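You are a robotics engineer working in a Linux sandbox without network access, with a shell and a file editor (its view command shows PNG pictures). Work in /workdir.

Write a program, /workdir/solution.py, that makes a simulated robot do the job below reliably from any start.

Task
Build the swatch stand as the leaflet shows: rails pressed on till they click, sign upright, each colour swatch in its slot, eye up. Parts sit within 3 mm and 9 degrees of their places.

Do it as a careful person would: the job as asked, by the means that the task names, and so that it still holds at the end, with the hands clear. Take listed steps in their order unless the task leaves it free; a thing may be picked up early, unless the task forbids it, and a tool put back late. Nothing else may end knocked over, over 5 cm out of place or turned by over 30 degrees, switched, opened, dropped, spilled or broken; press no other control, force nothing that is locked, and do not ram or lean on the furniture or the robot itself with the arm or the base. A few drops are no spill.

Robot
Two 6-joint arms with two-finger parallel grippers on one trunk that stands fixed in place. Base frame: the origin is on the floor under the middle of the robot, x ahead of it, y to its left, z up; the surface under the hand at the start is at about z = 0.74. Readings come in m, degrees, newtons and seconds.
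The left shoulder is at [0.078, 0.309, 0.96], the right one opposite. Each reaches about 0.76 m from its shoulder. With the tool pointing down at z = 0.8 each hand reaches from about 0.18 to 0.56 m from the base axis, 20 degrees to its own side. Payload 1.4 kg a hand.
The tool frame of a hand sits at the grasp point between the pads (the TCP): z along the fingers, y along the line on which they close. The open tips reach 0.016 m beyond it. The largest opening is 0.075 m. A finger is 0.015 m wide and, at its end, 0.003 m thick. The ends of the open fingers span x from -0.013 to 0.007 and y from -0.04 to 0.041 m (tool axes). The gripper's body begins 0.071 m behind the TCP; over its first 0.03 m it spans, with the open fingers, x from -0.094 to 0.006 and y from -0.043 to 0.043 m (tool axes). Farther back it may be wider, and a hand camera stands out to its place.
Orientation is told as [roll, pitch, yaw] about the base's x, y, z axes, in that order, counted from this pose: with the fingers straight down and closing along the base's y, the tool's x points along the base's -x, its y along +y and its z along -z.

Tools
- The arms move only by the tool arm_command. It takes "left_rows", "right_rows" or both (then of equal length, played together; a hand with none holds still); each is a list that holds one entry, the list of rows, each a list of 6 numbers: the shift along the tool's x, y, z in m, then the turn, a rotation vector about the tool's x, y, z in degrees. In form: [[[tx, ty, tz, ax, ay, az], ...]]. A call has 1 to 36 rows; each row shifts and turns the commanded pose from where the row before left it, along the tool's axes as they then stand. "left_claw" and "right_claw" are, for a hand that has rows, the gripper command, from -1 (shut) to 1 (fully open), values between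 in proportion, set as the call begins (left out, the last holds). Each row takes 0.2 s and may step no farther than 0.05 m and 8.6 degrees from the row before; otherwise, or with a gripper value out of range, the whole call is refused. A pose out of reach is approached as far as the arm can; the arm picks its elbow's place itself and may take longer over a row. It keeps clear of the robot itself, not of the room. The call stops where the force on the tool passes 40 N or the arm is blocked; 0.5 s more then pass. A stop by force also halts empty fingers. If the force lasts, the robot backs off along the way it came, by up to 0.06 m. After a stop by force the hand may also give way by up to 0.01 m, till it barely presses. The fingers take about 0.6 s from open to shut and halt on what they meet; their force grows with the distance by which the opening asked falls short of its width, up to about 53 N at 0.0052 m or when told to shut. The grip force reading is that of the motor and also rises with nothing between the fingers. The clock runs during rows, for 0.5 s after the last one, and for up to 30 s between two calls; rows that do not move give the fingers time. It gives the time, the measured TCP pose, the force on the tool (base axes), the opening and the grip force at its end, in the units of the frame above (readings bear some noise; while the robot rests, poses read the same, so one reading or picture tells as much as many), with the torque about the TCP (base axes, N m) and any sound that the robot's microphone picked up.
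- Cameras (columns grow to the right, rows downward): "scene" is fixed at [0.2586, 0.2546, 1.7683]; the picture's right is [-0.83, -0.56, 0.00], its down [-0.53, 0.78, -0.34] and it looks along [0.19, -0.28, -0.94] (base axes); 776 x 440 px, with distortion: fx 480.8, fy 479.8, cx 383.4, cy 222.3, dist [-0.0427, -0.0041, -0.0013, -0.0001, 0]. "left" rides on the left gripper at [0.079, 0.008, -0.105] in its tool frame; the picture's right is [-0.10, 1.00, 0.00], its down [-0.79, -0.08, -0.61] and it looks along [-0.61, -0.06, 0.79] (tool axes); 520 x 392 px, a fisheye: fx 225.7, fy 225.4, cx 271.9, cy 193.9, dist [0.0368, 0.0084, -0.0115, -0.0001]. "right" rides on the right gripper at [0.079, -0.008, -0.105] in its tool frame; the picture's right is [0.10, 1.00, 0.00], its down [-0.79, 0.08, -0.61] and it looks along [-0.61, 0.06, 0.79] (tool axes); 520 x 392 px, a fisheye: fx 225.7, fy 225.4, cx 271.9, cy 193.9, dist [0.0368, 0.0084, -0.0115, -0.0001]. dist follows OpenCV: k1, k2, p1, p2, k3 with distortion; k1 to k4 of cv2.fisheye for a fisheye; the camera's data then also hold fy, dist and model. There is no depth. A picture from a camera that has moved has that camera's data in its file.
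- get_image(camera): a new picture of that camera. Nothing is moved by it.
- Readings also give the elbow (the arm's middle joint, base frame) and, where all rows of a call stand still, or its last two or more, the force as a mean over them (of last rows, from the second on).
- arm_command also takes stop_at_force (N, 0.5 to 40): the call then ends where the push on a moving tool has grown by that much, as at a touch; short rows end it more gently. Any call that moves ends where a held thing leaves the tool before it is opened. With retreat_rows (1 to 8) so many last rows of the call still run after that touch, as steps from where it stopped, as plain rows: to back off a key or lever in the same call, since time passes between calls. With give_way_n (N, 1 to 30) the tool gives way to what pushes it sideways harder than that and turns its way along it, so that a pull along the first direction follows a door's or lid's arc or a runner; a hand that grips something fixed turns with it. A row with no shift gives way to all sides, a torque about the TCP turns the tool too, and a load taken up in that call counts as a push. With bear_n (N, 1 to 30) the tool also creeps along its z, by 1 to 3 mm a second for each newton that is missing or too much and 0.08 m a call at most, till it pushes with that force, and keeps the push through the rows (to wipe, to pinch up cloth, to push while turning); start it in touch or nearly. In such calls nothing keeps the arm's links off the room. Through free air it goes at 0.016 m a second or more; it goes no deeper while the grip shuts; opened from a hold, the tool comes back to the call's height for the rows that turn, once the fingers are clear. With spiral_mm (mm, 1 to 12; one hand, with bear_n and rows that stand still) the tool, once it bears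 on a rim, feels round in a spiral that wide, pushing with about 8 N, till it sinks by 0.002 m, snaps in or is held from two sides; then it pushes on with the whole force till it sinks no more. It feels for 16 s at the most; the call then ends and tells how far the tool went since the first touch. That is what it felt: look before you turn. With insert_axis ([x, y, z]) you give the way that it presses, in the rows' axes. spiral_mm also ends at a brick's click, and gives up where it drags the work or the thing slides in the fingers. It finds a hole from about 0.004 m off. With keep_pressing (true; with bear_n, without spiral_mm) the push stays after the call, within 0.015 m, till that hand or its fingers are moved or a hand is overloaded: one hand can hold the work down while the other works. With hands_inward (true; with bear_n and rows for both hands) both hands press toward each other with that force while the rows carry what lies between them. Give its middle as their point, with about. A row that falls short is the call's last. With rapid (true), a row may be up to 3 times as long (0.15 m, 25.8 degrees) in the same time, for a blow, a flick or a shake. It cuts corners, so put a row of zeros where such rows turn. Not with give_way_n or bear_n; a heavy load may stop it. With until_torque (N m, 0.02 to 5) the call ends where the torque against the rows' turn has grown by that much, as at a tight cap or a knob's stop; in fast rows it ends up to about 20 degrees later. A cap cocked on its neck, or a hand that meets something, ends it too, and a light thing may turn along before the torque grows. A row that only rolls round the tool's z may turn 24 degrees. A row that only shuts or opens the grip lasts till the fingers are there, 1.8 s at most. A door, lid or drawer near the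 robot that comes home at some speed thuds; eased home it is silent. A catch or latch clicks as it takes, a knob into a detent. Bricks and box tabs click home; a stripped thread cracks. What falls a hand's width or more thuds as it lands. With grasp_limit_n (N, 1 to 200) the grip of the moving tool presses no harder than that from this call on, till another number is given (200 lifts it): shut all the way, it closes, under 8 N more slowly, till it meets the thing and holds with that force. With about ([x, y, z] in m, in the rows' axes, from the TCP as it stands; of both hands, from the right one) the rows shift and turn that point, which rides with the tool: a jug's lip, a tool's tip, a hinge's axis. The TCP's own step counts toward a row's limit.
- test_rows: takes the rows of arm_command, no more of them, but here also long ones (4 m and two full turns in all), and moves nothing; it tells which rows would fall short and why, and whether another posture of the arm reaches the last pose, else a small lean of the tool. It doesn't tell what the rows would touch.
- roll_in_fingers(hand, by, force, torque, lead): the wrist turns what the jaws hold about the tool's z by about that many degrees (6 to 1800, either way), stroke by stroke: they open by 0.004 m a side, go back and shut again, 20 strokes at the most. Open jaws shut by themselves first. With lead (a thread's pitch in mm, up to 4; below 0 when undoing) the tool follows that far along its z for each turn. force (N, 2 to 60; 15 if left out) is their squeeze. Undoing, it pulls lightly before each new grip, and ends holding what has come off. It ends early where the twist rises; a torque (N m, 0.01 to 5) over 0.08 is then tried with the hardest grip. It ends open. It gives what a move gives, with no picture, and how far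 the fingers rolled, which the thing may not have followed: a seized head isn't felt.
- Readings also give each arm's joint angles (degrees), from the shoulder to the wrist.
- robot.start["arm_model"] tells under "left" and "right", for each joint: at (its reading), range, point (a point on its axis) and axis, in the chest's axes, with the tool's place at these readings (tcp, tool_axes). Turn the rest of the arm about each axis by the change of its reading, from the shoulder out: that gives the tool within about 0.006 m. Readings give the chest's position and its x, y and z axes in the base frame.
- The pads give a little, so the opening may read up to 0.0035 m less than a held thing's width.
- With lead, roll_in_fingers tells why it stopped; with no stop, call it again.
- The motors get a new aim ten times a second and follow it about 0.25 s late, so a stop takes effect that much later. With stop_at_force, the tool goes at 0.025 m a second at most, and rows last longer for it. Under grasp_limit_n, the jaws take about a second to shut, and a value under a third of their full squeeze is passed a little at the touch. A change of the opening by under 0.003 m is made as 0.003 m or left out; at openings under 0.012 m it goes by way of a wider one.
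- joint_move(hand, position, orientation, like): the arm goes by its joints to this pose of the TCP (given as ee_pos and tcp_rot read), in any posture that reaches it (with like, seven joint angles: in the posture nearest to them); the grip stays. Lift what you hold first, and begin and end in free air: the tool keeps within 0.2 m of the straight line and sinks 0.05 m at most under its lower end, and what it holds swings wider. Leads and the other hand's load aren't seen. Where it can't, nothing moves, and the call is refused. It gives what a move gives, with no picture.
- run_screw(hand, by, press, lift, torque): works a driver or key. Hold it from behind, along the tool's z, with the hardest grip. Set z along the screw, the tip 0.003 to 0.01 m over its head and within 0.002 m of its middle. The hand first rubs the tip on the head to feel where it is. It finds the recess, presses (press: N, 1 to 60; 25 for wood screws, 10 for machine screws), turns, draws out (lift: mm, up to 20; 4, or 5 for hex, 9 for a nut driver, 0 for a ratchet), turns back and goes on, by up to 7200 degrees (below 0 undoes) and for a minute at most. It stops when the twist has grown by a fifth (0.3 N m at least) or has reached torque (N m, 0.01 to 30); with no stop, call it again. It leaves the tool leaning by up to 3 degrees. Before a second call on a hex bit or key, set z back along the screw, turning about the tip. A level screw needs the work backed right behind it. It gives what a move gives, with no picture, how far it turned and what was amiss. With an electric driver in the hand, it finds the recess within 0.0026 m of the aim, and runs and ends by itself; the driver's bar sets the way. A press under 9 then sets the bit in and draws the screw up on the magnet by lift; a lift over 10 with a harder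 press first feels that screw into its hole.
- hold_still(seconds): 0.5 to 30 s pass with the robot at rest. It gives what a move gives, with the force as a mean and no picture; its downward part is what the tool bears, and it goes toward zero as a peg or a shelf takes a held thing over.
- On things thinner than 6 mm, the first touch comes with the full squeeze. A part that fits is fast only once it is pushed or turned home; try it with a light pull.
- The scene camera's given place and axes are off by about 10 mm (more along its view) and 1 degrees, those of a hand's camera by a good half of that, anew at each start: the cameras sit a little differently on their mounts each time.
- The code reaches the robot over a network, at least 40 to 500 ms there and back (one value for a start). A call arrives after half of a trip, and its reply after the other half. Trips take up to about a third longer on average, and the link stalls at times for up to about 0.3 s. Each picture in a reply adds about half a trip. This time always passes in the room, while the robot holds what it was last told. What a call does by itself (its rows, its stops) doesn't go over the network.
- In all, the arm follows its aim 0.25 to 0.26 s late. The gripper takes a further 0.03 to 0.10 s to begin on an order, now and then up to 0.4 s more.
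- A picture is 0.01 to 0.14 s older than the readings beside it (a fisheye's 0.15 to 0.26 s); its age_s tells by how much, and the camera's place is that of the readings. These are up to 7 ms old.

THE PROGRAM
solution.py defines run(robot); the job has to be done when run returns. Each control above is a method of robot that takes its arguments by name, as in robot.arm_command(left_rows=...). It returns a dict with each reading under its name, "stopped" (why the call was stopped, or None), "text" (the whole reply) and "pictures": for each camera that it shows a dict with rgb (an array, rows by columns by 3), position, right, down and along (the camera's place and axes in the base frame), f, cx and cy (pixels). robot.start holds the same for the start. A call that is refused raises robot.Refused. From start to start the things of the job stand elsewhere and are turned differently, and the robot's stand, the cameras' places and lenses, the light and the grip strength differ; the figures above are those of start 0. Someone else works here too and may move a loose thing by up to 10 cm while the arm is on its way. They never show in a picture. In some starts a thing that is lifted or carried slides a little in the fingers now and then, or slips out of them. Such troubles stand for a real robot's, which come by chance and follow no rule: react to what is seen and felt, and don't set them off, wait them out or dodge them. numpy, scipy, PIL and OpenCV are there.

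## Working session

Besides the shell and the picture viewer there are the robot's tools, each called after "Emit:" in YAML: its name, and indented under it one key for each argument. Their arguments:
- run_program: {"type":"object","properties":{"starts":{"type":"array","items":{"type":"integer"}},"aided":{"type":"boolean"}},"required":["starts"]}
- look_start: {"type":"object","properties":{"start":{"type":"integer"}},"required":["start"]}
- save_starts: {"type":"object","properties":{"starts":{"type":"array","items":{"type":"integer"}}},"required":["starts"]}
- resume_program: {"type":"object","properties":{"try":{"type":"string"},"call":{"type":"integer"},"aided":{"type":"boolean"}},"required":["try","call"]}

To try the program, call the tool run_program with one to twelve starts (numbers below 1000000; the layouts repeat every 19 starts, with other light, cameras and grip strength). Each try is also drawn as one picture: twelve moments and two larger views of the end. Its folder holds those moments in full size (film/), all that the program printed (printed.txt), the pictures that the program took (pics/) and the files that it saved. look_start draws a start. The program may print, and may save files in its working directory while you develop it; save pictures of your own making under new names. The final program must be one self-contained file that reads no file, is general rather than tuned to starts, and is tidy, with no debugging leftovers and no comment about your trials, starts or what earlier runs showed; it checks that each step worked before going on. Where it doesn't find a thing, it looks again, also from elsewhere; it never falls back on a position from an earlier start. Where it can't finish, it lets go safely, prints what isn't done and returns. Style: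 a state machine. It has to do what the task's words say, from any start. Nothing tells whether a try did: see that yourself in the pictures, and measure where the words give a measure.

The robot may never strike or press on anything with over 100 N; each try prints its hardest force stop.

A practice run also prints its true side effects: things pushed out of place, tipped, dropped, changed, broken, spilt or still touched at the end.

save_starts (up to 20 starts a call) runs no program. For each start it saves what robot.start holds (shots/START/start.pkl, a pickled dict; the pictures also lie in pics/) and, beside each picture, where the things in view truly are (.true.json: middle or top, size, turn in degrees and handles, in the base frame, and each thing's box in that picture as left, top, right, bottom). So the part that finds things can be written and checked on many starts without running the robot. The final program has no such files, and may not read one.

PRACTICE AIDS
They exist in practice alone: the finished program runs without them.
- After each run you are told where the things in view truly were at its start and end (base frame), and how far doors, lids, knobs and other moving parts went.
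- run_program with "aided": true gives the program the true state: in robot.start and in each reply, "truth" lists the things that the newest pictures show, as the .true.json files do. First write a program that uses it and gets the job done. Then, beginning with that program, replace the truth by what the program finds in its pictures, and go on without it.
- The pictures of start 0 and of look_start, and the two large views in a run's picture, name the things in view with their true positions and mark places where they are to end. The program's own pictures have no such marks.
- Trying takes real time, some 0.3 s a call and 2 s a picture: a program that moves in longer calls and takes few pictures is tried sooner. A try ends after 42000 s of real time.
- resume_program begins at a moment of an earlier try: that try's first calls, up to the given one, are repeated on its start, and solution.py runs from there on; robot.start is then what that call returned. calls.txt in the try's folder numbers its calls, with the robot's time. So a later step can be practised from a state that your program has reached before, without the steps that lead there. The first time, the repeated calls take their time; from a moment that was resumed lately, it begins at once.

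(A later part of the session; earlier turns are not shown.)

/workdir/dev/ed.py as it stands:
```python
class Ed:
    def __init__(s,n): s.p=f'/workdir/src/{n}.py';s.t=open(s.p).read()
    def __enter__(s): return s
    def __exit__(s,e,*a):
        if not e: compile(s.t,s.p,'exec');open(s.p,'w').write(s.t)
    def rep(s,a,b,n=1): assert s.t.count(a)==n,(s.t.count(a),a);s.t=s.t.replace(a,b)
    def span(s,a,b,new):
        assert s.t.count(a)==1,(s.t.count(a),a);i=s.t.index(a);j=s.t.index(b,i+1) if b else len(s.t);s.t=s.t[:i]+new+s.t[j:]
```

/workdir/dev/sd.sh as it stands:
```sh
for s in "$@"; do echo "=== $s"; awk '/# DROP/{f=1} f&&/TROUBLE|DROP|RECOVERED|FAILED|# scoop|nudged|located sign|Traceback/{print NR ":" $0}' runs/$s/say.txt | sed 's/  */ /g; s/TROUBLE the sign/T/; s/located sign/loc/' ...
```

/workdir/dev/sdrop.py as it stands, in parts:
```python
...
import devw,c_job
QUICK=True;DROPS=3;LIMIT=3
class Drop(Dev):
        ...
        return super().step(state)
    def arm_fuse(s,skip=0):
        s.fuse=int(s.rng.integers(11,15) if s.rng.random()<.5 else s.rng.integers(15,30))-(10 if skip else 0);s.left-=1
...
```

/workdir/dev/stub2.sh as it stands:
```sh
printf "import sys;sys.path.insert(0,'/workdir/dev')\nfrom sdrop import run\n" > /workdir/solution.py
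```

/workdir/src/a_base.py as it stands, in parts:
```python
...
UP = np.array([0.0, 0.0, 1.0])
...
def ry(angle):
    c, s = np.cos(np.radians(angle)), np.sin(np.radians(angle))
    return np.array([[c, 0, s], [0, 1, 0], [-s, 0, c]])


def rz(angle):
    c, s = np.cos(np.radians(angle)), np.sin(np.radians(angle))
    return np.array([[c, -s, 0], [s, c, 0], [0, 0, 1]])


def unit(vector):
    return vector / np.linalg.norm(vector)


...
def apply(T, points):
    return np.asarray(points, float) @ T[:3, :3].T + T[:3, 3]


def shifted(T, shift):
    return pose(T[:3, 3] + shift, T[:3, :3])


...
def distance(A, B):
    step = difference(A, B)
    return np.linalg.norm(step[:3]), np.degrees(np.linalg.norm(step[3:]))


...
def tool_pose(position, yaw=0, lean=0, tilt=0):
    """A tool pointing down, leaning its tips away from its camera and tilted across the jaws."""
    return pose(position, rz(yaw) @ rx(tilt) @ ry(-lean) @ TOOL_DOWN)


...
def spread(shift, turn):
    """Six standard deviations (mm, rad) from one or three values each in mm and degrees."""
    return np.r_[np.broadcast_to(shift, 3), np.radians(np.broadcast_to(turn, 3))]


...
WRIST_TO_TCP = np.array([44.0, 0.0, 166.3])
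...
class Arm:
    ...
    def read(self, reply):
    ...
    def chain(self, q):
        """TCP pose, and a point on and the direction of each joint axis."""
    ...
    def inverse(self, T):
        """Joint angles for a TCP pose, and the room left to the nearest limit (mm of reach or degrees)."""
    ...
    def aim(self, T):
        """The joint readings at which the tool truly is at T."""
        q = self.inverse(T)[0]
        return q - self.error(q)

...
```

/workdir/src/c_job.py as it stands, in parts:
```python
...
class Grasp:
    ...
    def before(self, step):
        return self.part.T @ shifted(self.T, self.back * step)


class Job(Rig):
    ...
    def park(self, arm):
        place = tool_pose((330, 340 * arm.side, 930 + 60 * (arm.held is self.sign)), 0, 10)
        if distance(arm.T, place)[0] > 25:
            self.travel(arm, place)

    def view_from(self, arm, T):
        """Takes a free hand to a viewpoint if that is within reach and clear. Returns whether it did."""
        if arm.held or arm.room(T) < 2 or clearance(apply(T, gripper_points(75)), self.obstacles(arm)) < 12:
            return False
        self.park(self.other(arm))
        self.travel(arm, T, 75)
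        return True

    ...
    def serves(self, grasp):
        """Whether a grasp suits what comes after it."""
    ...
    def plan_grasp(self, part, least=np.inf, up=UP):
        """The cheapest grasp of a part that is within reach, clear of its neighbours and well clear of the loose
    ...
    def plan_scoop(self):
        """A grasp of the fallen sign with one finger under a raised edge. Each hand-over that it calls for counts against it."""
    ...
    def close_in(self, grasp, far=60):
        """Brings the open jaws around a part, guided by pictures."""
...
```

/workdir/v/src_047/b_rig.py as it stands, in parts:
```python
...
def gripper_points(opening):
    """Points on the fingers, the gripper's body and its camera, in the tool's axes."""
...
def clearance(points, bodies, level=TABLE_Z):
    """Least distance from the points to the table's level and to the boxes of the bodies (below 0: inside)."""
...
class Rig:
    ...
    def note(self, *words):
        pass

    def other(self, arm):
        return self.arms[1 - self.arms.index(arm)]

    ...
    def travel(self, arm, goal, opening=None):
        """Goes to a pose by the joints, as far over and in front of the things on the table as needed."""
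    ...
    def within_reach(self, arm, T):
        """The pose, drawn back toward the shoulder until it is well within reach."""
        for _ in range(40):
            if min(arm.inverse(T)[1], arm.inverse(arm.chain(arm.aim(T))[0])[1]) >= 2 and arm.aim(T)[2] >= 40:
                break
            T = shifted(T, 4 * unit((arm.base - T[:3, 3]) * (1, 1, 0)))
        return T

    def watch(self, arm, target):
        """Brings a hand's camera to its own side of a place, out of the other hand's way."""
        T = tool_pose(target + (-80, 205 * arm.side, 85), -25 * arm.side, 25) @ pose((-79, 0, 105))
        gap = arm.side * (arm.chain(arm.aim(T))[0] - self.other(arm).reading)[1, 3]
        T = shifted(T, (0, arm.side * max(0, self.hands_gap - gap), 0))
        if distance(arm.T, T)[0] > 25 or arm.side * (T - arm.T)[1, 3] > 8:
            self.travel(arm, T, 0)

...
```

```bash
cd /workdir; cp -r src v/src_048; cat > /tmp/e.py <<'E'
from ed import Ed
with Ed('a_base') as e:
    e.rep('''    """How far the hand's camera is in front of or above the robot's frame."""
    x, _, z = apply(T, (79, 0, -105))
    return max(x - 200, z - 870)
''','''    """How far the hand's camera is in front of or above the robot's frame, and the wrist in front of the trunk."""
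    x, _, z = apply(T, (79, 0, -105))
    return min(max(x - 200, z - 870), apply(T, -WRIST_TO_TCP)[0] - 170)
''')
with Ed('b_rig') as e:
    e.rep('''STORED = spread(2, 0.5)
''','''STORED = spread(2, 0.5)
WRIST_POINTS = np.array([rz(angle) @ (42, 0, z) - (44, 0, 0) for angle in range(0, 360, 30) for z in range(-90, -200, -20)])
''')
    e.span('''    def within_reach(self, arm, T):''','''    def watch(''','''    def within_reach(self, arm, goal):
        """The pose, drawn back toward the shoulder until it is well within reach, if that helps."""
        for step in range(0, 161, 4):
            T = shifted(goal, step * unit((arm.base - goal[:3, 3]) * (1, 1, 0)))
            if min(arm.inverse(T)[1], arm.inverse(arm.chain(arm.aim(T))[0])[1]) >= 2 and arm.aim(T)[2] >= 40:
                return T
        return goal

''')
with Ed('c_job') as e:
    e.span('''    def park(self, arm):''','''    def view_from(''','''    def park(self, arm, *other_goals):
        """Takes a hand out of the way, and far out if the other one is or will be on its side."""
        place = tool_pose((330, 340 * arm.side, 930 + 60 * (arm.held is self.sign)), 0, 10)
        if max(arm.side * T[1, 3] for T in (self.other(arm).T, *other_goals)) > 200:
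            place = tool_pose((280, 540 * arm.side, place[2, 3]), 45 * arm.side, 10)
        if distance(arm.T, place)[0] > 25:
            self.travel(arm, place)

''')
    e.rep('''        self.park(self.other(arm))
        self.travel(arm, T, 75)''','''        self.park(self.other(arm), T)
        self.travel(arm, T, 75)''')
    e.rep('''        self.park(self.other(arm))
        self.close_in(grasp, 85)
''','''        self.close_in(grasp, 85)
''')
E
grep -n "close_in\|self.park" src/*.py; grep -n "within_reach" src/*.py | wc -l
```

```text
src/c_job.py:96:        self.park(self.other(arm))
src/c_job.py:219:            self.park(arm)
src/c_job.py:348:        self.park(self.other(arm))
src/c_job.py:349:        self.close_in(grasp, 85)
src/c_job.py:375:            self.park(arm)
src/c_job.py:506:    def close_in(self, grasp, far=60):
src/c_job.py:551:        self.park(self.other(arm))
src/c_job.py:552:        self.close_in(grasp)
src/c_job.py:625:        self.close_in(grasp, 70)
src/c_job.py:630:        self.park(giver)
src/c_job.py:643:        self.park(self.other(arm))
src/c_job.py:812:        self.park(self.other(arm))
src/c_job.py:813:        self.close_in(grasp)
src/c_job.py:825:        self.park(self.arms[1])
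src/c_job.py:835:            self.park(arm)
src/c_job.py:859:            self.park(arm)
10
```

```bash
cd /workdir; python3 - <<'E'
t=open('/tmp/e.py').read()
i=t.index("    e.rep('''        self.park(self.other(arm))\n        self.close_in(grasp, 85)")
t=t[:i]+r"""    e.rep('''        self.park(self.other(arm))
        self.close_in(grasp, 85)
''','''        self.park(self.other(arm), grasp.before(0))
        self.close_in(grasp, 85)
''')
    e.rep('''        self.park(self.other(arm))
        self.close_in(grasp)
        return self.pull_free''','''        self.park(self.other(arm), grasp.before(0))
        self.close_in(grasp)
        return self.pull_free''')
    e.rep('''                gap = min(clearance(apply(T, gripper_points(opening)), things) for T in way)
''','''                gap = min(clearance(apply(T, np.vstack([gripper_points(opening), WRIST_POINTS])), things) for T in way)
''')
    e.rep('''            way = [grasp.before(step) for step in (0, 10, 25)]
''','''            way = [grasp.before(step) for step in (0, 10, 25)]
''')
    e.span('''    def plan_scoop(self):''','''    def close_in(''','''    def plan_scoop(self):
        \"\"\"A grasp of the fallen sign with one finger under a raised edge. Each hand-over that it calls for counts
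        against it, and so does each earlier attempt at that edge.\"\"\"
        best, edge, least = None, None, np.inf
        for angle in (0, 90, -90, 180):
            extra = abs(angle) / 6 + 12 * self.scoops[angle]
            grasp = self.plan_grasp(self.sign, least - extra, self.sign.T[:3, :3] @ ry(angle) @ UP)
            if grasp:
                best, edge, least = grasp, angle, grasp.cost + extra
                self.note("scoop", angle, grasp.cost, grasp.arm.name, grasp.opening, np.round(self.info, 1))
        self.scoops[edge] += 1
        return best

''')
    e.rep('''        self.troubles, self.nudges, self.slides, self.placing, self.homes = 0, [0.0], Counter(), False, {}
''','''        self.troubles, self.placing, self.homes = 0, False, {}
        self.nudges, self.slides, self.scoops = [0.0], Counter(), Counter()
''')
    e.rep('''        if part is self.sign and fallen:
''','''        if part is self.sign and fallen:
            self.scoops.clear()
''')
"""
open('/tmp/e.py','w').write(t)
E
PYTHONPATH=dev python3 /tmp/e.py && diff -r v/src_048 src -x __pycache__ | grep -c '^[<>]'
python3 - <<'E'
t=open('/workdir/dev/sdrop.py').read()
t=t.replace("    def arm_fuse(","""    def serves(s,grasp): return True if QUICK and grasp.part is not s.sign and s.todo[0] is not s.sign and s.state!='x' and abs(grasp.arm.side+1)<.1 else super().serves(grasp)
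    def arm_fuse(""")
open('/workdir/dev/sdrop.py','w').write(t)
E
grep -n "TROUBLE" runs/048_start401/say.txt | head; grep -n "== .* \(pick\|draw_tray\|give_up\)" runs/048_start401/say.txt | head -30
```

```text
44
109:  # TROUBLE there is no way to take the white swatch
131:  # TROUBLE there is no way to take the white swatch
153:  # TROUBLE there is no way to take the white swatch
175:  # TROUBLE there is no way to take the white swatch
198:  # TROUBLE there is no way to take the white swatch
233:  # TROUBLE there is no way to take the white swatch
255:  # TROUBLE there is no way to take the white swatch
277:  # TROUBLE there is no way to take the white swatch
299:  # TROUBLE there is no way to take the white swatch
309:  # TROUBLE there is no way to take the brown swatch
88:== 44 pick t 142.1 cpu 50.87
107:== 56 pick t 172.2 cpu 52.1
108:== 56 draw_tray t 172.2 cpu 52.16
130:== 64 pick t 198.2 cpu 56.65
152:== 72 pick t 229.4 cpu 61.41
174:== 80 pick t 260.1 cpu 66.25
197:== 88 pick t 290.5 cpu 71.06
232:== 103 pick t 347.7 cpu 78.81
254:== 111 pick t 376.8 cpu 83.25
276:== 119 pick t 405.9 cpu 87.92
298:== 127 pick t 435.1 cpu 92.65
302:== 128 give_up t 443.1 cpu 94.07
307:== 128 pick t 443.1 cpu 94.34
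308:== 128 draw_tray t 443.1 cpu 94.39
329:== 135 pick t 465.1 cpu 98.61
377:== 157 pick t 548.9 cpu 109.02
399:== 165 pick t 579.9 cpu 114.18
421:== 173 pick t 610.6 cpu 118.89
469:== 195 pick t 692.4 cpu 129.67
491:== 203 pick t 722.8 cpu 134.49
513:== 211 pick t 752.7 cpu 139.37
536:== 219 pick t 782.6 cpu 144.18
540:== 220 give_up t 792.6 cpu 145.61
545:== 220 pick t 792.6 cpu 145.87
546:== 220 draw_tray t 792.6 cpu 145.92
567:== 227 pick t 814.2 cpu 149.87
589:== 235 pick t 844.7 cpu 153.96
611:== 243 pick t 874.7 cpu 158.16
633:== 251 pick t 904.4 cpu 162.57
655:== 259 pick t 934.0 cpu 166.91
```

```bash
cd /workdir; sed -i 's/^QUICK=True;DROPS=3;LIMIT=3/QUICK=False;DROPS=1;LIMIT=30/' dev/sdrop.py; sh dev/stub2.sh; ls dev/resume.txt 2>&1; df -h /workdir | tail -1
```

```text
ls: cannot access 'dev/resume.txt': No such file or directory
/dev/vda        252G   50G   32G  62% /
```

Emit:
run_program:
  starts: [412,413,414,415,416,417,418,419,420,421,422,423]
  aided: true

```text
start 412: the program ran to its end; ended at 1584 s after 624 calls; force stops 0; side effects: none; picture: runs/049_start412/film.png
truly, at the start (base frame, m): swatch stand plinth middle [0.501, 0.082, 0.753], turned 151.0 degrees; colour swatch middle [0.436, -0.277, 0.769], turned -93.0 degrees; colour swatch middle [0.495, 0.475, 0.769], turned -90.0 degrees; colour swatch middle [0.495, 0.335, 0.769], turned -90.0 degrees; colour swatch middle [0.504, -0.14, 0.769], turned -93.0 degrees; colour swatch middle [0.444, -0.137, 0.769], turned -93.0 degrees; colour swatch middle [0.495, 0.405, 0.769], turned -90.0 degrees; colour swatch middle [0.435, 0.405, 0.769], turned -90.0 degrees; colour swatch middle [0.435, 0.475, 0.769], turned -90.0 degrees; colour swatch middle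 [0.5, -0.21, 0.769], turned -93.0 degrees; colour swatch middle [0.435, 0.335, 0.769], turned -90.0 degrees; colour swatch middle [0.44, -0.207, 0.769], turned -93.0 degrees; colour swatch middle [0.496, -0.28, 0.769], turned -93.0 degrees; header sign middle [0.625, -0.217, 0.808], turned -93.0 degrees; low rail middle [0.555, 0.405, 0.752], turned -90.0 degrees; middle rail middle [0.56, -0.214, 0.76], turned -93.0 degrees
truly, at the end (base frame, m): swatch stand plinth middle [0.327, 0.044, 0.753], turned -180.0 degrees; colour swatch middle [0.386, 0.106, 0.784], turned 180.0 degrees; colour swatch middle [0.346, 0.106, 0.784], turned -180.0 degrees; colour swatch middle [0.306, 0.106, 0.784], turned -179.0 degrees; colour swatch middle [0.266, 0.106, 0.784], turned -180.0 degrees; colour swatch middle [0.387, 0.056, 0.8], turned -180.0 degrees; colour swatch middle [0.346, 0.059, 0.8], turned -180.0 degrees; colour swatch middle [0.306, 0.058, 0.8], turned -180.0 degrees; colour swatch middle [0.267, 0.059, 0.8], turned -180.0 degrees; colour swatch middle [0.387, 0.012, 0.816], turned -180.0 degrees; colour swatch middle [0.347, 0.01, 0.816], turned -180.0 degrees; colour swatch middle [0.307, 0.012, 0.816], turned -180.0 degrees; colour swatch middle [0.267, 0.012, 0.816], turned -180.0 degrees; header sign middle [0.326, -0.034, 0.817], turned 0.0 degrees; low rail middle [0.326, 0.106, 0.761], turned -180.0 degrees; middle rail middle [0.326, 0.058, 0.769], turned -180.0 degrees

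start 413: the program ran to its end; ended at 1578 s after 656 calls; force stops 0; side effects: none; picture: runs/049_start413/film.png
truly, at the start (base frame, m): swatch stand plinth middle [0.487, -0.071, 0.753], turned -14.0 degrees; colour swatch middle [0.435, -0.425, 0.769], turned -90.0 degrees; colour swatch middle [0.507, 0.323, 0.769], turned -92.0 degrees; colour swatch middle [0.503, 0.183, 0.769], turned -92.0 degrees; colour swatch middle [0.495, -0.285, 0.769], turned -90.0 degrees; colour swatch middle [0.435, -0.285, 0.769], turned -90.0 degrees; colour swatch middle [0.505, 0.253, 0.769], turned -92.0 degrees; colour swatch middle [0.445, 0.255, 0.769], turned -92.0 degrees; colour swatch middle [0.447, 0.325, 0.769], turned -92.0 degrees; colour swatch middle [0.495, -0.355, 0.769], turned -90.0 degrees; colour swatch middle [0.443, 0.185, 0.769], turned -92.0 degrees; colour swatch middle [0.435, -0.355, 0.769], turned -90.0 degrees; colour swatch middle [0.495, -0.425, 0.769], turned -90.0 degrees; header sign middle [0.62, -0.355, 0.808], turned -90.0 degrees; low rail middle [0.565, 0.252, 0.752], turned -92.0 degrees; middle rail middle [0.555, -0.355, 0.76], turned -90.0 degrees
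truly, at the end (base frame, m): swatch stand plinth middle [0.349, -0.016, 0.753], turned 179.0 degrees; colour swatch middle [0.41, 0.045, 0.784], turned -2.0 degrees; colour swatch middle [0.37, 0.046, 0.784], turned 178.0 degrees; colour swatch middle [0.331, 0.047, 0.784], turned -1.0 degrees; colour swatch middle [0.29, 0.048, 0.784], turned 178.0 degrees; colour swatch middle [0.41, -0.003, 0.8], turned 178.0 degrees; colour swatch middle [0.369, -0.002, 0.8], turned -2.0 degrees; colour swatch middle [0.33, -0.001, 0.8], turned -2.0 degrees; colour swatch middle [0.29, 0.0, 0.8], turned 178.0 degrees; colour swatch middle [0.409, -0.051, 0.816], turned -1.0 degrees; colour swatch middle [0.369, -0.048, 0.816], turned -1.0 degrees; colour swatch middle [0.328, -0.049, 0.816], turned -2.0 degrees; colour swatch middle [0.289, -0.048, 0.816], turned -1.0 degrees; header sign middle [0.348, -0.094, 0.817], turned 179.0 degrees; low rail middle [0.35, 0.046, 0.761], turned -1.0 degrees; middle rail middle [0.35, -0.002, 0.769], turned -1.0 degrees

start 414: the program ran to its end; ended at 1415 s after 566 calls; force stops 0; side effects: none; picture: runs/049_start414/film.png
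truly, at the start (base frame, m): swatch stand plinth middle [0.496, 0.007, 0.753], turned 39.0 degrees; colour swatch middle [0.435, -0.375, 0.769], turned -90.0 degrees; colour swatch middle [0.495, 0.375, 0.769], turned -90.0 degrees; colour swatch middle [0.495, 0.235, 0.769], turned -90.0 degrees; colour swatch middle [0.495, -0.235, 0.769], turned -90.0 degrees; colour swatch middle [0.435, -0.235, 0.769], turned -90.0 degrees; colour swatch middle [0.495, 0.305, 0.769], turned -90.0 degrees; colour swatch middle [0.435, 0.305, 0.769], turned -90.0 degrees; colour swatch middle [0.435, 0.375, 0.769], turned -90.0 degrees; colour swatch middle [0.495, -0.305, 0.769], turned -90.0 degrees; colour swatch middle [0.435, 0.235, 0.769], turned -90.0 degrees; colour swatch middle [0.435, -0.305, 0.769], turned -90.0 degrees; colour swatch middle [0.495, -0.375, 0.769], turned -90.0 degrees; header sign middle [0.62, -0.305, 0.808], turned -90.0 degrees; low rail middle [0.555, 0.305, 0.752], turned -90.0 degrees; middle rail middle [0.555, -0.305, 0.76], turned -90.0 degrees
truly, at the end (base frame, m): swatch stand plinth middle [0.346, 0.015, 0.753], turned 178.0 degrees; colour swatch middle [0.408, 0.075, 0.784], turned -2.0 degrees; colour swatch middle [0.368, 0.076, 0.784], turned 179.0 degrees; colour swatch middle [0.327, 0.078, 0.784], turned -1.0 degrees; colour swatch middle [0.288, 0.079, 0.784], turned 179.0 degrees; colour swatch middle [0.406, 0.027, 0.8], turned 178.0 degrees; colour swatch middle [0.366, 0.028, 0.8], turned -1.0 degrees; colour swatch middle [0.326, 0.03, 0.8], turned -2.0 degrees; colour swatch middle [0.286, 0.031, 0.8], turned 179.0 degrees; colour swatch middle [0.404, -0.021, 0.816], turned -2.0 degrees; colour swatch middle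 [0.364, -0.02, 0.816], turned -1.0 degrees; colour swatch middle [0.324, -0.019, 0.816], turned -2.0 degrees; colour swatch middle [0.285, -0.017, 0.816], turned -2.0 degrees; header sign middle [0.343, -0.063, 0.817], turned 178.0 degrees; low rail middle [0.348, 0.077, 0.761], turned -2.0 degrees; middle rail middle [0.346, 0.029, 0.769], turned -2.0 degrees

start 415: the program ran to its end; ended at 8002 s after 3246 calls; force stops 0; side effects: none; picture: runs/049_start415/film.png
truly, at the start (base frame, m): swatch stand plinth middle [0.562, 0.046, 0.753], turned -132.0 degrees; colour swatch middle [0.485, -0.325, 0.769], turned -90.0 degrees; colour swatch middle [0.551, 0.419, 0.769], turned -87.0 degrees; colour swatch middle [0.558, 0.279, 0.769], turned -87.0 degrees; colour swatch middle [0.545, -0.185, 0.769], turned -90.0 degrees; colour swatch middle [0.485, -0.185, 0.769], turned -90.0 degrees; colour swatch middle [0.555, 0.349, 0.769], turned -87.0 degrees; colour swatch middle [0.495, 0.346, 0.769], turned -87.0 degrees; colour swatch middle [0.491, 0.416, 0.769], turned -87.0 degrees; colour swatch middle [0.545, -0.255, 0.769], turned -90.0 degrees; colour swatch middle [0.498, 0.276, 0.769], turned -87.0 degrees; colour swatch middle [0.485, -0.255, 0.769], turned -90.0 degrees; colour swatch middle [0.545, -0.325, 0.769], turned -90.0 degrees; header sign middle [0.67, -0.255, 0.808], turned -90.0 degrees; low rail middle [0.615, 0.352, 0.752], turned -87.0 degrees; middle rail middle [0.605, -0.255, 0.76], turned -90.0 degrees
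truly, at the end (base frame, m): swatch stand plinth middle [0.348, 0.007, 0.753], turned -178.0 degrees; colour swatch middle [0.406, 0.071, 0.784], turned 3.0 degrees; colour swatch middle [0.366, 0.07, 0.784], turned -179.0 degrees; colour swatch middle [0.326, 0.068, 0.784], turned 1.0 degrees; colour swatch middle [0.286, 0.067, 0.784], turned -178.0 degrees; colour swatch middle [0.407, 0.023, 0.8], turned -177.0 degrees; colour swatch middle [0.367, 0.02, 0.8], turned -178.0 degrees; colour swatch middle [0.327, 0.021, 0.8], turned -178.0 degrees; colour swatch middle [0.287, 0.019, 0.8], turned -178.0 degrees; colour swatch middle [0.409, -0.024, 0.816], turned -177.0 degrees; colour swatch middle [0.369, -0.028, 0.816], turned 2.0 degrees; colour swatch middle [0.328, -0.056, 0.783], turned -178.0 degrees; colour swatch middle [0.277, -0.058, 0.784], turned -23.0 degrees; header sign middle [0.389, 0.284, 0.749], turned -180.0 degrees; low rail middle [0.346, 0.069, 0.761], turned -178.0 degrees; middle rail middle [0.348, 0.021, 0.769], turned -178.0 degrees
Not done: sign, brown swatch, black swatch

start 416: the program ran to its end; ended at 1524 s after 643 calls; force stops 0; side effects: none; picture: runs/049_start416/film.png
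truly, at the start (base frame, m): swatch stand plinth middle [0.454, 0.006, 0.753], turned -80.0 degrees; colour swatch middle [0.435, -0.375, 0.769], turned -90.0 degrees; colour swatch middle [0.504, 0.366, 0.769], turned -91.0 degrees; colour swatch middle [0.501, 0.226, 0.769], turned -91.0 degrees; colour swatch middle [0.495, -0.235, 0.769], turned -90.0 degrees; colour swatch middle [0.435, -0.235, 0.769], turned -90.0 degrees; colour swatch middle [0.502, 0.296, 0.769], turned -91.0 degrees; colour swatch middle [0.442, 0.297, 0.769], turned -91.0 degrees; colour swatch middle [0.444, 0.367, 0.769], turned -91.0 degrees; colour swatch middle [0.495, -0.305, 0.769], turned -90.0 degrees; colour swatch middle [0.441, 0.227, 0.769], turned -91.0 degrees; colour swatch middle [0.435, -0.305, 0.769], turned -90.0 degrees; colour swatch middle [0.495, -0.375, 0.769], turned -90.0 degrees; header sign middle [0.62, -0.305, 0.808], turned -90.0 degrees; low rail middle [0.562, 0.295, 0.752], turned -91.0 degrees; middle rail middle [0.524, -0.301, 0.755], turned 92.0 degrees
truly, at the end (base frame, m): swatch stand plinth middle [0.366, -0.001, 0.753], turned -178.0 degrees; colour swatch middle [0.424, 0.063, 0.784], turned 1.0 degrees; colour swatch middle [0.384, 0.062, 0.784], turned -179.0 degrees; colour swatch middle [0.343, 0.06, 0.784], turned 2.0 degrees; colour swatch middle [0.304, 0.059, 0.784], turned -179.0 degrees; colour swatch middle [0.425, 0.015, 0.8], turned -179.0 degrees; colour swatch middle [0.385, 0.013, 0.8], turned -179.0 degrees; colour swatch middle [0.345, 0.012, 0.8], turned -179.0 degrees; colour swatch middle [0.305, 0.011, 0.8], turned -178.0 degrees; colour swatch middle [0.426, -0.033, 0.816], turned 2.0 degrees; colour swatch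 middle [0.387, -0.034, 0.816], turned 2.0 degrees; colour swatch middle [0.346, -0.036, 0.816], turned 1.0 degrees; colour swatch middle [0.306, -0.037, 0.816], turned 1.0 degrees; header sign middle [0.368, -0.079, 0.817], turned -178.0 degrees; low rail middle [0.364, 0.061, 0.761], turned -178.0 degrees; middle rail middle [0.365, 0.013, 0.769], turned -178.0 degrees

start 417: the program ran to its end; ended at 1468 s after 609 calls; force stops 0; side effects: none; picture: runs/049_start417/film.png
truly, at the start (base frame, m): swatch stand plinth middle [0.496, -0.018, 0.753], turned -104.0 degrees; colour swatch middle [0.435, -0.375, 0.769], turned -90.0 degrees; colour swatch middle [0.502, 0.354, 0.769], turned -91.0 degrees; colour swatch middle [0.5, 0.214, 0.769], turned -91.0 degrees; colour swatch middle [0.495, -0.235, 0.769], turned -90.0 degrees; colour swatch middle [0.435, -0.235, 0.769], turned -90.0 degrees; colour swatch middle [0.501, 0.284, 0.769], turned -91.0 degrees; colour swatch middle [0.441, 0.285, 0.769], turned -91.0 degrees; colour swatch middle [0.442, 0.355, 0.769], turned -91.0 degrees; colour swatch middle [0.495, -0.305, 0.769], turned -90.0 degrees; colour swatch middle [0.44, 0.215, 0.769], turned -91.0 degrees; colour swatch middle [0.435, -0.305, 0.769], turned -90.0 degrees; colour swatch middle [0.495, -0.375, 0.769], turned -90.0 degrees; header sign middle [0.62, -0.305, 0.808], turned -90.0 degrees; low rail middle [0.561, 0.283, 0.752], turned -91.0 degrees; middle rail middle [0.546, -0.331, 0.755], turned -88.0 degrees
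truly, at the end (base frame, m): swatch stand plinth middle [0.353, 0.003, 0.753], turned -178.0 degrees; colour swatch middle [0.412, 0.067, 0.784], turned 2.0 degrees; colour swatch middle [0.372, 0.066, 0.784], turned -178.0 degrees; colour swatch middle [0.332, 0.065, 0.784], turned 1.0 degrees; colour swatch middle [0.291, 0.064, 0.784], turned -178.0 degrees; colour swatch middle [0.413, 0.021, 0.8], turned -178.0 degrees; colour swatch middle [0.373, 0.018, 0.8], turned 2.0 degrees; colour swatch middle [0.333, 0.017, 0.8], turned 2.0 degrees; colour swatch middle [0.293, 0.016, 0.8], turned -178.0 degrees; colour swatch middle [0.414, -0.029, 0.816], turned 2.0 degrees; colour swatch middle [0.375, -0.03, 0.816], turned 2.0 degrees; colour swatch middle [0.335, -0.031, 0.816], turned 2.0 degrees; colour swatch middle [0.294, -0.032, 0.816], turned 2.0 degrees; header sign middle [0.355, -0.074, 0.817], turned 2.0 degrees; low rail middle [0.351, 0.065, 0.761], turned 2.0 degrees; middle rail middle [0.353, 0.017, 0.769], turned -178.0 degrees

start 418: the program ran to its end; ended at 1640 s after 626 calls; force stops 0; side effects: none; picture: runs/049_start418/film.png
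truly, at the start (base frame, m): swatch stand plinth middle [0.468, 0.013, 0.753], turned -165.0 degrees; colour swatch middle [0.435, -0.375, 0.769], turned -90.0 degrees; colour swatch middle [0.504, 0.371, 0.769], turned -93.0 degrees; colour swatch middle [0.496, 0.232, 0.769], turned -93.0 degrees; colour swatch middle [0.495, -0.235, 0.769], turned -90.0 degrees; colour swatch middle [0.435, -0.235, 0.769], turned -90.0 degrees; colour swatch middle [0.5, 0.302, 0.769], turned -93.0 degrees; colour swatch middle [0.44, 0.305, 0.769], turned -93.0 degrees; colour swatch middle [0.444, 0.375, 0.769], turned -93.0 degrees; colour swatch middle [0.495, -0.305, 0.769], turned -90.0 degrees; colour swatch middle [0.437, 0.235, 0.769], turned -93.0 degrees; colour swatch middle [0.435, -0.305, 0.769], turned -90.0 degrees; colour swatch middle [0.495, -0.375, 0.769], turned -90.0 degrees; header sign middle [0.62, -0.305, 0.808], turned -90.0 degrees; low rail middle [0.56, 0.298, 0.752], turned -93.0 degrees; middle rail middle [0.555, -0.305, 0.76], turned -90.0 degrees
truly, at the end (base frame, m): swatch stand plinth middle [0.355, -0.005, 0.753], turned 180.0 degrees; colour swatch middle [0.415, 0.056, 0.784], turned 0.0 degrees; colour swatch middle [0.375, 0.057, 0.784], turned 180.0 degrees; colour swatch middle [0.335, 0.057, 0.784], turned -1.0 degrees; colour swatch middle [0.295, 0.057, 0.784], turned 180.0 degrees; colour swatch middle [0.414, 0.008, 0.8], turned 180.0 degrees; colour swatch middle [0.375, 0.008, 0.8], turned 179.0 degrees; colour swatch middle [0.335, 0.009, 0.8], turned 180.0 degrees; colour swatch middle [0.295, 0.009, 0.8], turned 180.0 degrees; colour swatch middle [0.414, -0.04, 0.816], turned 0.0 degrees; colour swatch middle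 [0.374, -0.039, 0.816], turned 0.0 degrees; colour swatch middle [0.334, -0.039, 0.816], turned 179.0 degrees; colour swatch middle [0.294, -0.039, 0.816], turned -1.0 degrees; header sign middle [0.355, -0.083, 0.817], turned 0.0 degrees; low rail middle [0.355, 0.057, 0.761], turned 180.0 degrees; middle rail middle [0.355, 0.009, 0.769], turned 0.0 degrees

start 419: the program ran to its end; ended at 1743 s after 648 calls; force stops 0; side effects: none; picture: runs/049_start419/film.png
truly, at the start (base frame, m): swatch stand plinth middle [0.467, 0.039, 0.753], turned -179.0 degrees; colour swatch middle [0.435, -0.321, 0.769], turned -91.0 degrees; colour swatch middle [0.506, 0.422, 0.769], turned -93.0 degrees; colour swatch middle [0.499, 0.282, 0.769], turned -93.0 degrees; colour swatch middle [0.498, -0.182, 0.769], turned -91.0 degrees; colour swatch middle [0.438, -0.181, 0.769], turned -91.0 degrees; colour swatch middle [0.503, 0.352, 0.769], turned -93.0 degrees; colour swatch middle [0.443, 0.355, 0.769], turned -93.0 degrees; colour swatch middle [0.446, 0.425, 0.769], turned -93.0 degrees; colour swatch middle [0.496, -0.252, 0.769], turned -91.0 degrees; colour swatch middle [0.439, 0.285, 0.769], turned -93.0 degrees; colour swatch middle [0.436, -0.251, 0.769], turned -91.0 degrees; colour swatch middle [0.495, -0.322, 0.769], turned -91.0 degrees; header sign middle [0.621, -0.255, 0.808], turned -91.0 degrees; low rail middle [0.563, 0.349, 0.752], turned -93.0 degrees; middle rail middle [0.556, -0.253, 0.76], turned -91.0 degrees
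truly, at the end (base frame, m): swatch stand plinth middle [0.361, 0.012, 0.753], turned -176.0 degrees; colour swatch middle [0.416, 0.079, 0.784], turned 4.0 degrees; colour swatch middle [0.376, 0.076, 0.784], turned -176.0 degrees; colour swatch middle [0.337, 0.073, 0.784], turned -177.0 degrees; colour swatch middle [0.296, 0.07, 0.784], turned -176.0 degrees; colour swatch middle [0.421, 0.029, 0.8], turned -176.0 degrees; colour swatch middle [0.38, 0.028, 0.8], turned -176.0 degrees; colour swatch middle [0.341, 0.025, 0.8], turned -176.0 degrees; colour swatch middle [0.3, 0.022, 0.8], turned -176.0 degrees; colour swatch middle [0.424, -0.017, 0.816], turned -176.0 degrees; colour swatch middle [0.384, -0.02, 0.816], turned -176.0 degrees; colour swatch middle [0.344, -0.023, 0.816], turned -176.0 degrees; colour swatch middle [0.304, -0.026, 0.816], turned 4.0 degrees; header sign middle [0.368, -0.065, 0.817], turned -176.0 degrees; low rail middle [0.357, 0.074, 0.761], turned 4.0 degrees; middle rail middle [0.36, 0.026, 0.769], turned -176.0 degrees

start 420: the program ran to its end; ended at 1661 s after 647 calls; force stops 0; side effects: none; picture: runs/049_start420/film.png
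truly, at the start (base frame, m): swatch stand plinth middle [0.478, 0.052, 0.753], turned -177.0 degrees; colour swatch middle [0.435, -0.325, 0.769], turned -90.0 degrees; colour swatch middle [0.495, 0.425, 0.769], turned -90.0 degrees; colour swatch middle [0.495, 0.285, 0.769], turned -90.0 degrees; colour swatch middle [0.495, -0.185, 0.769], turned -90.0 degrees; colour swatch middle [0.435, -0.185, 0.769], turned -90.0 degrees; colour swatch middle [0.495, 0.355, 0.769], turned -90.0 degrees; colour swatch middle [0.435, 0.355, 0.769], turned -90.0 degrees; colour swatch middle [0.435, 0.425, 0.769], turned -90.0 degrees; colour swatch middle [0.495, -0.255, 0.769], turned -90.0 degrees; colour swatch middle [0.435, 0.285, 0.769], turned -90.0 degrees; colour swatch middle [0.435, -0.255, 0.769], turned -90.0 degrees; colour swatch middle [0.495, -0.325, 0.769], turned -90.0 degrees; header sign middle [0.62, -0.255, 0.808], turned -90.0 degrees; low rail middle [0.555, 0.355, 0.752], turned -90.0 degrees; middle rail middle [0.555, -0.255, 0.76], turned -90.0 degrees
truly, at the end (base frame, m): swatch stand plinth middle [0.357, 0.005, 0.753], turned -177.0 degrees; colour swatch middle [0.413, 0.07, 0.784], turned 3.0 degrees; colour swatch middle [0.374, 0.068, 0.784], turned -177.0 degrees; colour swatch middle [0.333, 0.066, 0.784], turned 3.0 degrees; colour swatch middle [0.294, 0.064, 0.784], turned -177.0 degrees; colour swatch middle [0.416, 0.022, 0.8], turned -178.0 degrees; colour swatch middle [0.376, 0.02, 0.8], turned -177.0 degrees; colour swatch middle [0.336, 0.018, 0.8], turned -177.0 degrees; colour swatch middle [0.296, 0.016, 0.8], turned -177.0 degrees; colour swatch middle [0.418, -0.024, 0.816], turned -177.0 degrees; colour swatch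 middle [0.378, -0.028, 0.816], turned 3.0 degrees; colour swatch middle [0.338, -0.03, 0.816], turned -177.0 degrees; colour swatch middle [0.299, -0.033, 0.816], turned 3.0 degrees; header sign middle [0.361, -0.073, 0.817], turned 3.0 degrees; low rail middle [0.354, 0.067, 0.761], turned -177.0 degrees; middle rail middle [0.356, 0.019, 0.769], turned -177.0 degrees

start 421: the program ran to its end; ended at 1484 s after 590 calls; force stops 0; side effects: none; picture: runs/049_start421/film.png
truly, at the start (base frame, m): swatch stand plinth middle [0.523, 0.069, 0.753], turned 37.0 degrees; colour swatch middle [0.435, -0.325, 0.769], turned -90.0 degrees; colour swatch middle [0.495, 0.425, 0.769], turned -90.0 degrees; colour swatch middle [0.495, 0.285, 0.769], turned -90.0 degrees; colour swatch middle [0.495, -0.185, 0.769], turned -90.0 degrees; colour swatch middle [0.435, -0.185, 0.769], turned -90.0 degrees; colour swatch middle [0.495, 0.355, 0.769], turned -90.0 degrees; colour swatch middle [0.435, 0.355, 0.769], turned -90.0 degrees; colour swatch middle [0.435, 0.425, 0.769], turned -90.0 degrees; colour swatch middle [0.495, -0.255, 0.769], turned -90.0 degrees; colour swatch middle [0.435, 0.285, 0.769], turned -90.0 degrees; colour swatch middle [0.435, -0.255, 0.769], turned -90.0 degrees; colour swatch middle [0.495, -0.325, 0.769], turned -90.0 degrees; header sign middle [0.62, -0.255, 0.808], turned -90.0 degrees; low rail middle [0.513, 0.376, 0.752], turned 90.0 degrees; middle rail middle [0.555, -0.255, 0.76], turned -90.0 degrees
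truly, at the end (base frame, m): swatch stand plinth middle [0.354, 0.019, 0.753], turned 180.0 degrees; colour swatch middle [0.414, 0.079, 0.784], turned 0.0 degrees; colour swatch middle [0.374, 0.081, 0.784], turned 180.0 degrees; colour swatch middle [0.333, 0.081, 0.784], turned -1.0 degrees; colour swatch middle [0.294, 0.081, 0.784], turned 180.0 degrees; colour swatch middle [0.414, 0.033, 0.8], turned 180.0 degrees; colour swatch middle [0.373, 0.033, 0.8], turned 180.0 degrees; colour swatch middle [0.334, 0.035, 0.8], turned 180.0 degrees; colour swatch middle [0.293, 0.034, 0.8], turned 180.0 degrees; colour swatch middle [0.413, -0.015, 0.816], turned 180.0 degrees; colour swatch middle [0.373, -0.015, 0.816], turned 0.0 degrees; colour swatch middle [0.333, -0.015, 0.816], turned 179.0 degrees; colour swatch middle [0.293, -0.015, 0.816], turned 0.0 degrees; header sign middle [0.354, -0.059, 0.817], turned 0.0 degrees; low rail middle [0.354, 0.081, 0.761], turned 0.0 degrees; middle rail middle [0.354, 0.033, 0.769], turned 180.0 degrees

start 422: the program ran to its end; ended at 2038 s after 721 calls; force stops 0; side effects: none; picture: runs/049_start422/film.png
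truly, at the start (base frame, m): swatch stand plinth middle [0.569, 0.092, 0.753], turned 69.0 degrees; colour swatch middle [0.485, -0.275, 0.769], turned -90.0 degrees; colour swatch middle [0.562, 0.453, 0.769], turned -90.0 degrees; colour swatch middle [0.563, 0.313, 0.769], turned -90.0 degrees; colour swatch middle [0.545, -0.135, 0.769], turned -90.0 degrees; colour swatch middle [0.485, -0.135, 0.769], turned -90.0 degrees; colour swatch middle [0.563, 0.383, 0.769], turned -90.0 degrees; colour swatch middle [0.503, 0.382, 0.769], turned -90.0 degrees; colour swatch middle [0.502, 0.452, 0.769], turned -90.0 degrees; colour swatch middle [0.545, -0.205, 0.769], turned -90.0 degrees; colour swatch middle [0.503, 0.312, 0.769], turned -90.0 degrees; colour swatch middle [0.485, -0.205, 0.769], turned -90.0 degrees; colour swatch middle [0.545, -0.275, 0.769], turned -90.0 degrees; header sign middle [0.67, -0.205, 0.808], turned -90.0 degrees; low rail middle [0.623, 0.383, 0.752], turned -90.0 degrees; middle rail middle [0.615, -0.215, 0.755], turned 77.0 degrees
truly, at the end (base frame, m): swatch stand plinth middle [0.331, 0.048, 0.753], turned -180.0 degrees; colour swatch middle [0.391, 0.11, 0.784], turned 180.0 degrees; colour swatch middle [0.352, 0.11, 0.784], turned 180.0 degrees; colour swatch middle [0.311, 0.11, 0.784], turned 180.0 degrees; colour swatch middle [0.271, 0.11, 0.784], turned 180.0 degrees; colour swatch middle [0.391, 0.064, 0.8], turned 180.0 degrees; colour swatch middle [0.351, 0.062, 0.8], turned 180.0 degrees; colour swatch middle [0.312, 0.062, 0.8], turned -180.0 degrees; colour swatch middle [0.272, 0.062, 0.8], turned 180.0 degrees; colour swatch middle [0.391, 0.016, 0.816], turned -180.0 degrees; colour swatch middle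 [0.351, 0.014, 0.816], turned -179.0 degrees; colour swatch middle [0.312, 0.014, 0.816], turned -179.0 degrees; colour swatch middle [0.271, 0.014, 0.816], turned -179.0 degrees; header sign middle [0.332, -0.032, 0.817], turned 0.0 degrees; low rail middle [0.331, 0.11, 0.761], turned 180.0 degrees; middle rail middle [0.331, 0.062, 0.769], turned 180.0 degrees

start 423: the program ran to its end; ended at 1168 s after 492 calls; force stops 0; side effects: none; picture: runs/049_start423/film.png
truly, at the start (base frame, m): swatch stand plinth middle [0.537, 0.028, 0.753], turned 101.0 degrees; colour swatch middle [0.435, -0.325, 0.769], turned -90.0 degrees; colour swatch middle [0.502, 0.432, 0.769], turned -89.0 degrees; colour swatch middle [0.504, 0.292, 0.769], turned -89.0 degrees; colour swatch middle [0.495, -0.185, 0.769], turned -90.0 degrees; colour swatch middle [0.435, -0.185, 0.769], turned -90.0 degrees; colour swatch middle [0.503, 0.362, 0.769], turned -89.0 degrees; colour swatch middle [0.443, 0.361, 0.769], turned -89.0 degrees; colour swatch middle [0.442, 0.431, 0.769], turned -89.0 degrees; colour swatch middle [0.495, -0.255, 0.769], turned -90.0 degrees; colour swatch middle [0.444, 0.291, 0.769], turned -89.0 degrees; colour swatch middle [0.435, -0.255, 0.769], turned -90.0 degrees; colour swatch middle [0.495, -0.325, 0.769], turned -90.0 degrees; header sign middle [0.62, -0.255, 0.808], turned -90.0 degrees; low rail middle [0.563, 0.363, 0.752], turned -89.0 degrees; middle rail middle [0.555, -0.255, 0.76], turned -90.0 degrees
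truly, at the end (base frame, m): swatch stand plinth middle [0.348, 0.029, 0.753], turned 180.0 degrees; colour swatch middle [0.408, 0.092, 0.784], turned 0.0 degrees; colour swatch middle [0.368, 0.093, 0.784], turned 180.0 degrees; colour swatch middle [0.328, 0.091, 0.784], turned 0.0 degrees; colour swatch middle [0.288, 0.091, 0.784], turned 179.0 degrees; colour swatch middle [0.408, 0.042, 0.8], turned 179.0 degrees; colour swatch middle [0.368, 0.042, 0.8], turned -180.0 degrees; colour swatch middle [0.328, 0.043, 0.8], turned -180.0 degrees; colour swatch middle [0.288, 0.043, 0.8], turned 180.0 degrees; colour swatch middle [0.407, -0.006, 0.816], turned 179.0 degrees; colour swatch middle [0.367, -0.005, 0.816], turned 0.0 degrees; colour swatch middle [0.327, -0.005, 0.816], turned 179.0 degrees; colour swatch middle [0.287, -0.005, 0.816], turned -1.0 degrees; header sign middle [0.515, -0.271, 0.808], turned -94.0 degrees; low rail middle [0.348, 0.091, 0.761], turned 180.0 degrees; middle rail middle [0.348, 0.043, 0.769], turned 180.0 degrees
Not done: sign
```

```bash
cd /workdir; cp v/solution_046.py solution.py; H=40 sh dev/sd.sh 049_start415 049_start423; for s in 412 413 414 416 417 418 419 420 421 422; do echo "$s: $(grep -c TROUBLE runs/049_start$s/say.txt) $(grep TROUBLE runs/049_start$s/say.txt | sed 's/.*TROUBLE//' | tr '\n' ';' | cut -c1-250) nudged: $(grep -c nudged runs/049_start$s/say.txt)"; done
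```

```text
=== 049_start415
956: # DROP carry [ 479.7 -215.8 812.6] -114.93
976: # loc 0.92 [ 469. -266. 757.8] 71.95 [ 1. -0.3 0. ]
989: # scoop -90 17.77 right 20.0 [ 0. 13.4 0. 5. -24. 2.4 746.5]
1035: # RECOVERED left [ 2.7 -0.1 125.6]
1121: # T's corner does not find the slot
1130: # RECOVERED left [ 1. 0.3 120.6]
1219: # T's corner does not find the slot
1228: # RECOVERED left [ 1.4 0.3 124.7]
1317: # T's corner does not find the slot
1326: # RECOVERED left [ 1.2 0.2 124.4]
1414: # T's corner does not find the slot
1423: # RECOVERED left [ 1.5 0.2 124.5]
1512: # T's corner does not find the slot
1521: # RECOVERED left [ 1.6 0.2 124.5]
1610: # T's corner does not find the slot
1619: # RECOVERED left [ 1.3 0.2 124.3]
1704: # T's corner does not find the slot
1713: # RECOVERED left [ 1.3 0.2 124.2]
1803: # T's corner does not find the slot
1812: # RECOVERED left [ 1.5 0.2 124.2]
1902: # T's corner does not find the slot
1911: # RECOVERED left [ 1.8 0.2 126.5]
1998: # T's corner does not find the slot
2007: # RECOVERED left [ 1.9 0.2 126.7]
2093: # T's corner does not find the slot
2102: # RECOVERED left [ 2. 0.2 126.5]
2191: # T's corner does not find the slot
2200: # RECOVERED left [ 2. 0.1 126.4]
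2288: # T's corner does not find the slot
2297: # RECOVERED left [ 2. 0.2 126.3]
2385: # T's corner does not find the slot
2394: # RECOVERED left [ 1.9 0.2 126.4]
2480: # T's corner does not find the slot
2489: # RECOVERED left [ 2.1 0.2 126.2]
2578: # T's corner does not find the slot
2587: # RECOVERED left [ 2.1 0.1 126.1]
2677: # T's corner does not find the slot
2686: # RECOVERED left [ 1.9 0.2 130.9]
2772: # T's corner does not find the slot
2781: # RECOVERED left [ 1.9 0.2 130.8]
=== 049_start423
412: 2  the low rail does not click; the sign slipped out of the fingers; nudged: 0
413: 1  the sign slipped out of the fingers; nudged: 2
414: 2  the plinth has moved; the sign slipped out of the fingers; nudged: 0
416: 1  the sign slipped out of the fingers; nudged: 0
417: 2  the plinth has moved; the sign slipped out of the fingers; nudged: 1
418: 1  the sign slipped out of the fingers; nudged: 1
419: 4  the sign slipped out of the fingers; the sign is not between the fingers; the arm was stopped on its way; the sign is not between the fingers; nudged: 0
420: 3  the plinth has moved; the low rail slipped out of the fingers; the sign slipped out of the fingers; nudged: 0
421: 1  the sign slipped out of the fingers; nudged: 0
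422: 2  the middle rail is not where it was; the sign slipped out of the fingers; nudged: 3
```

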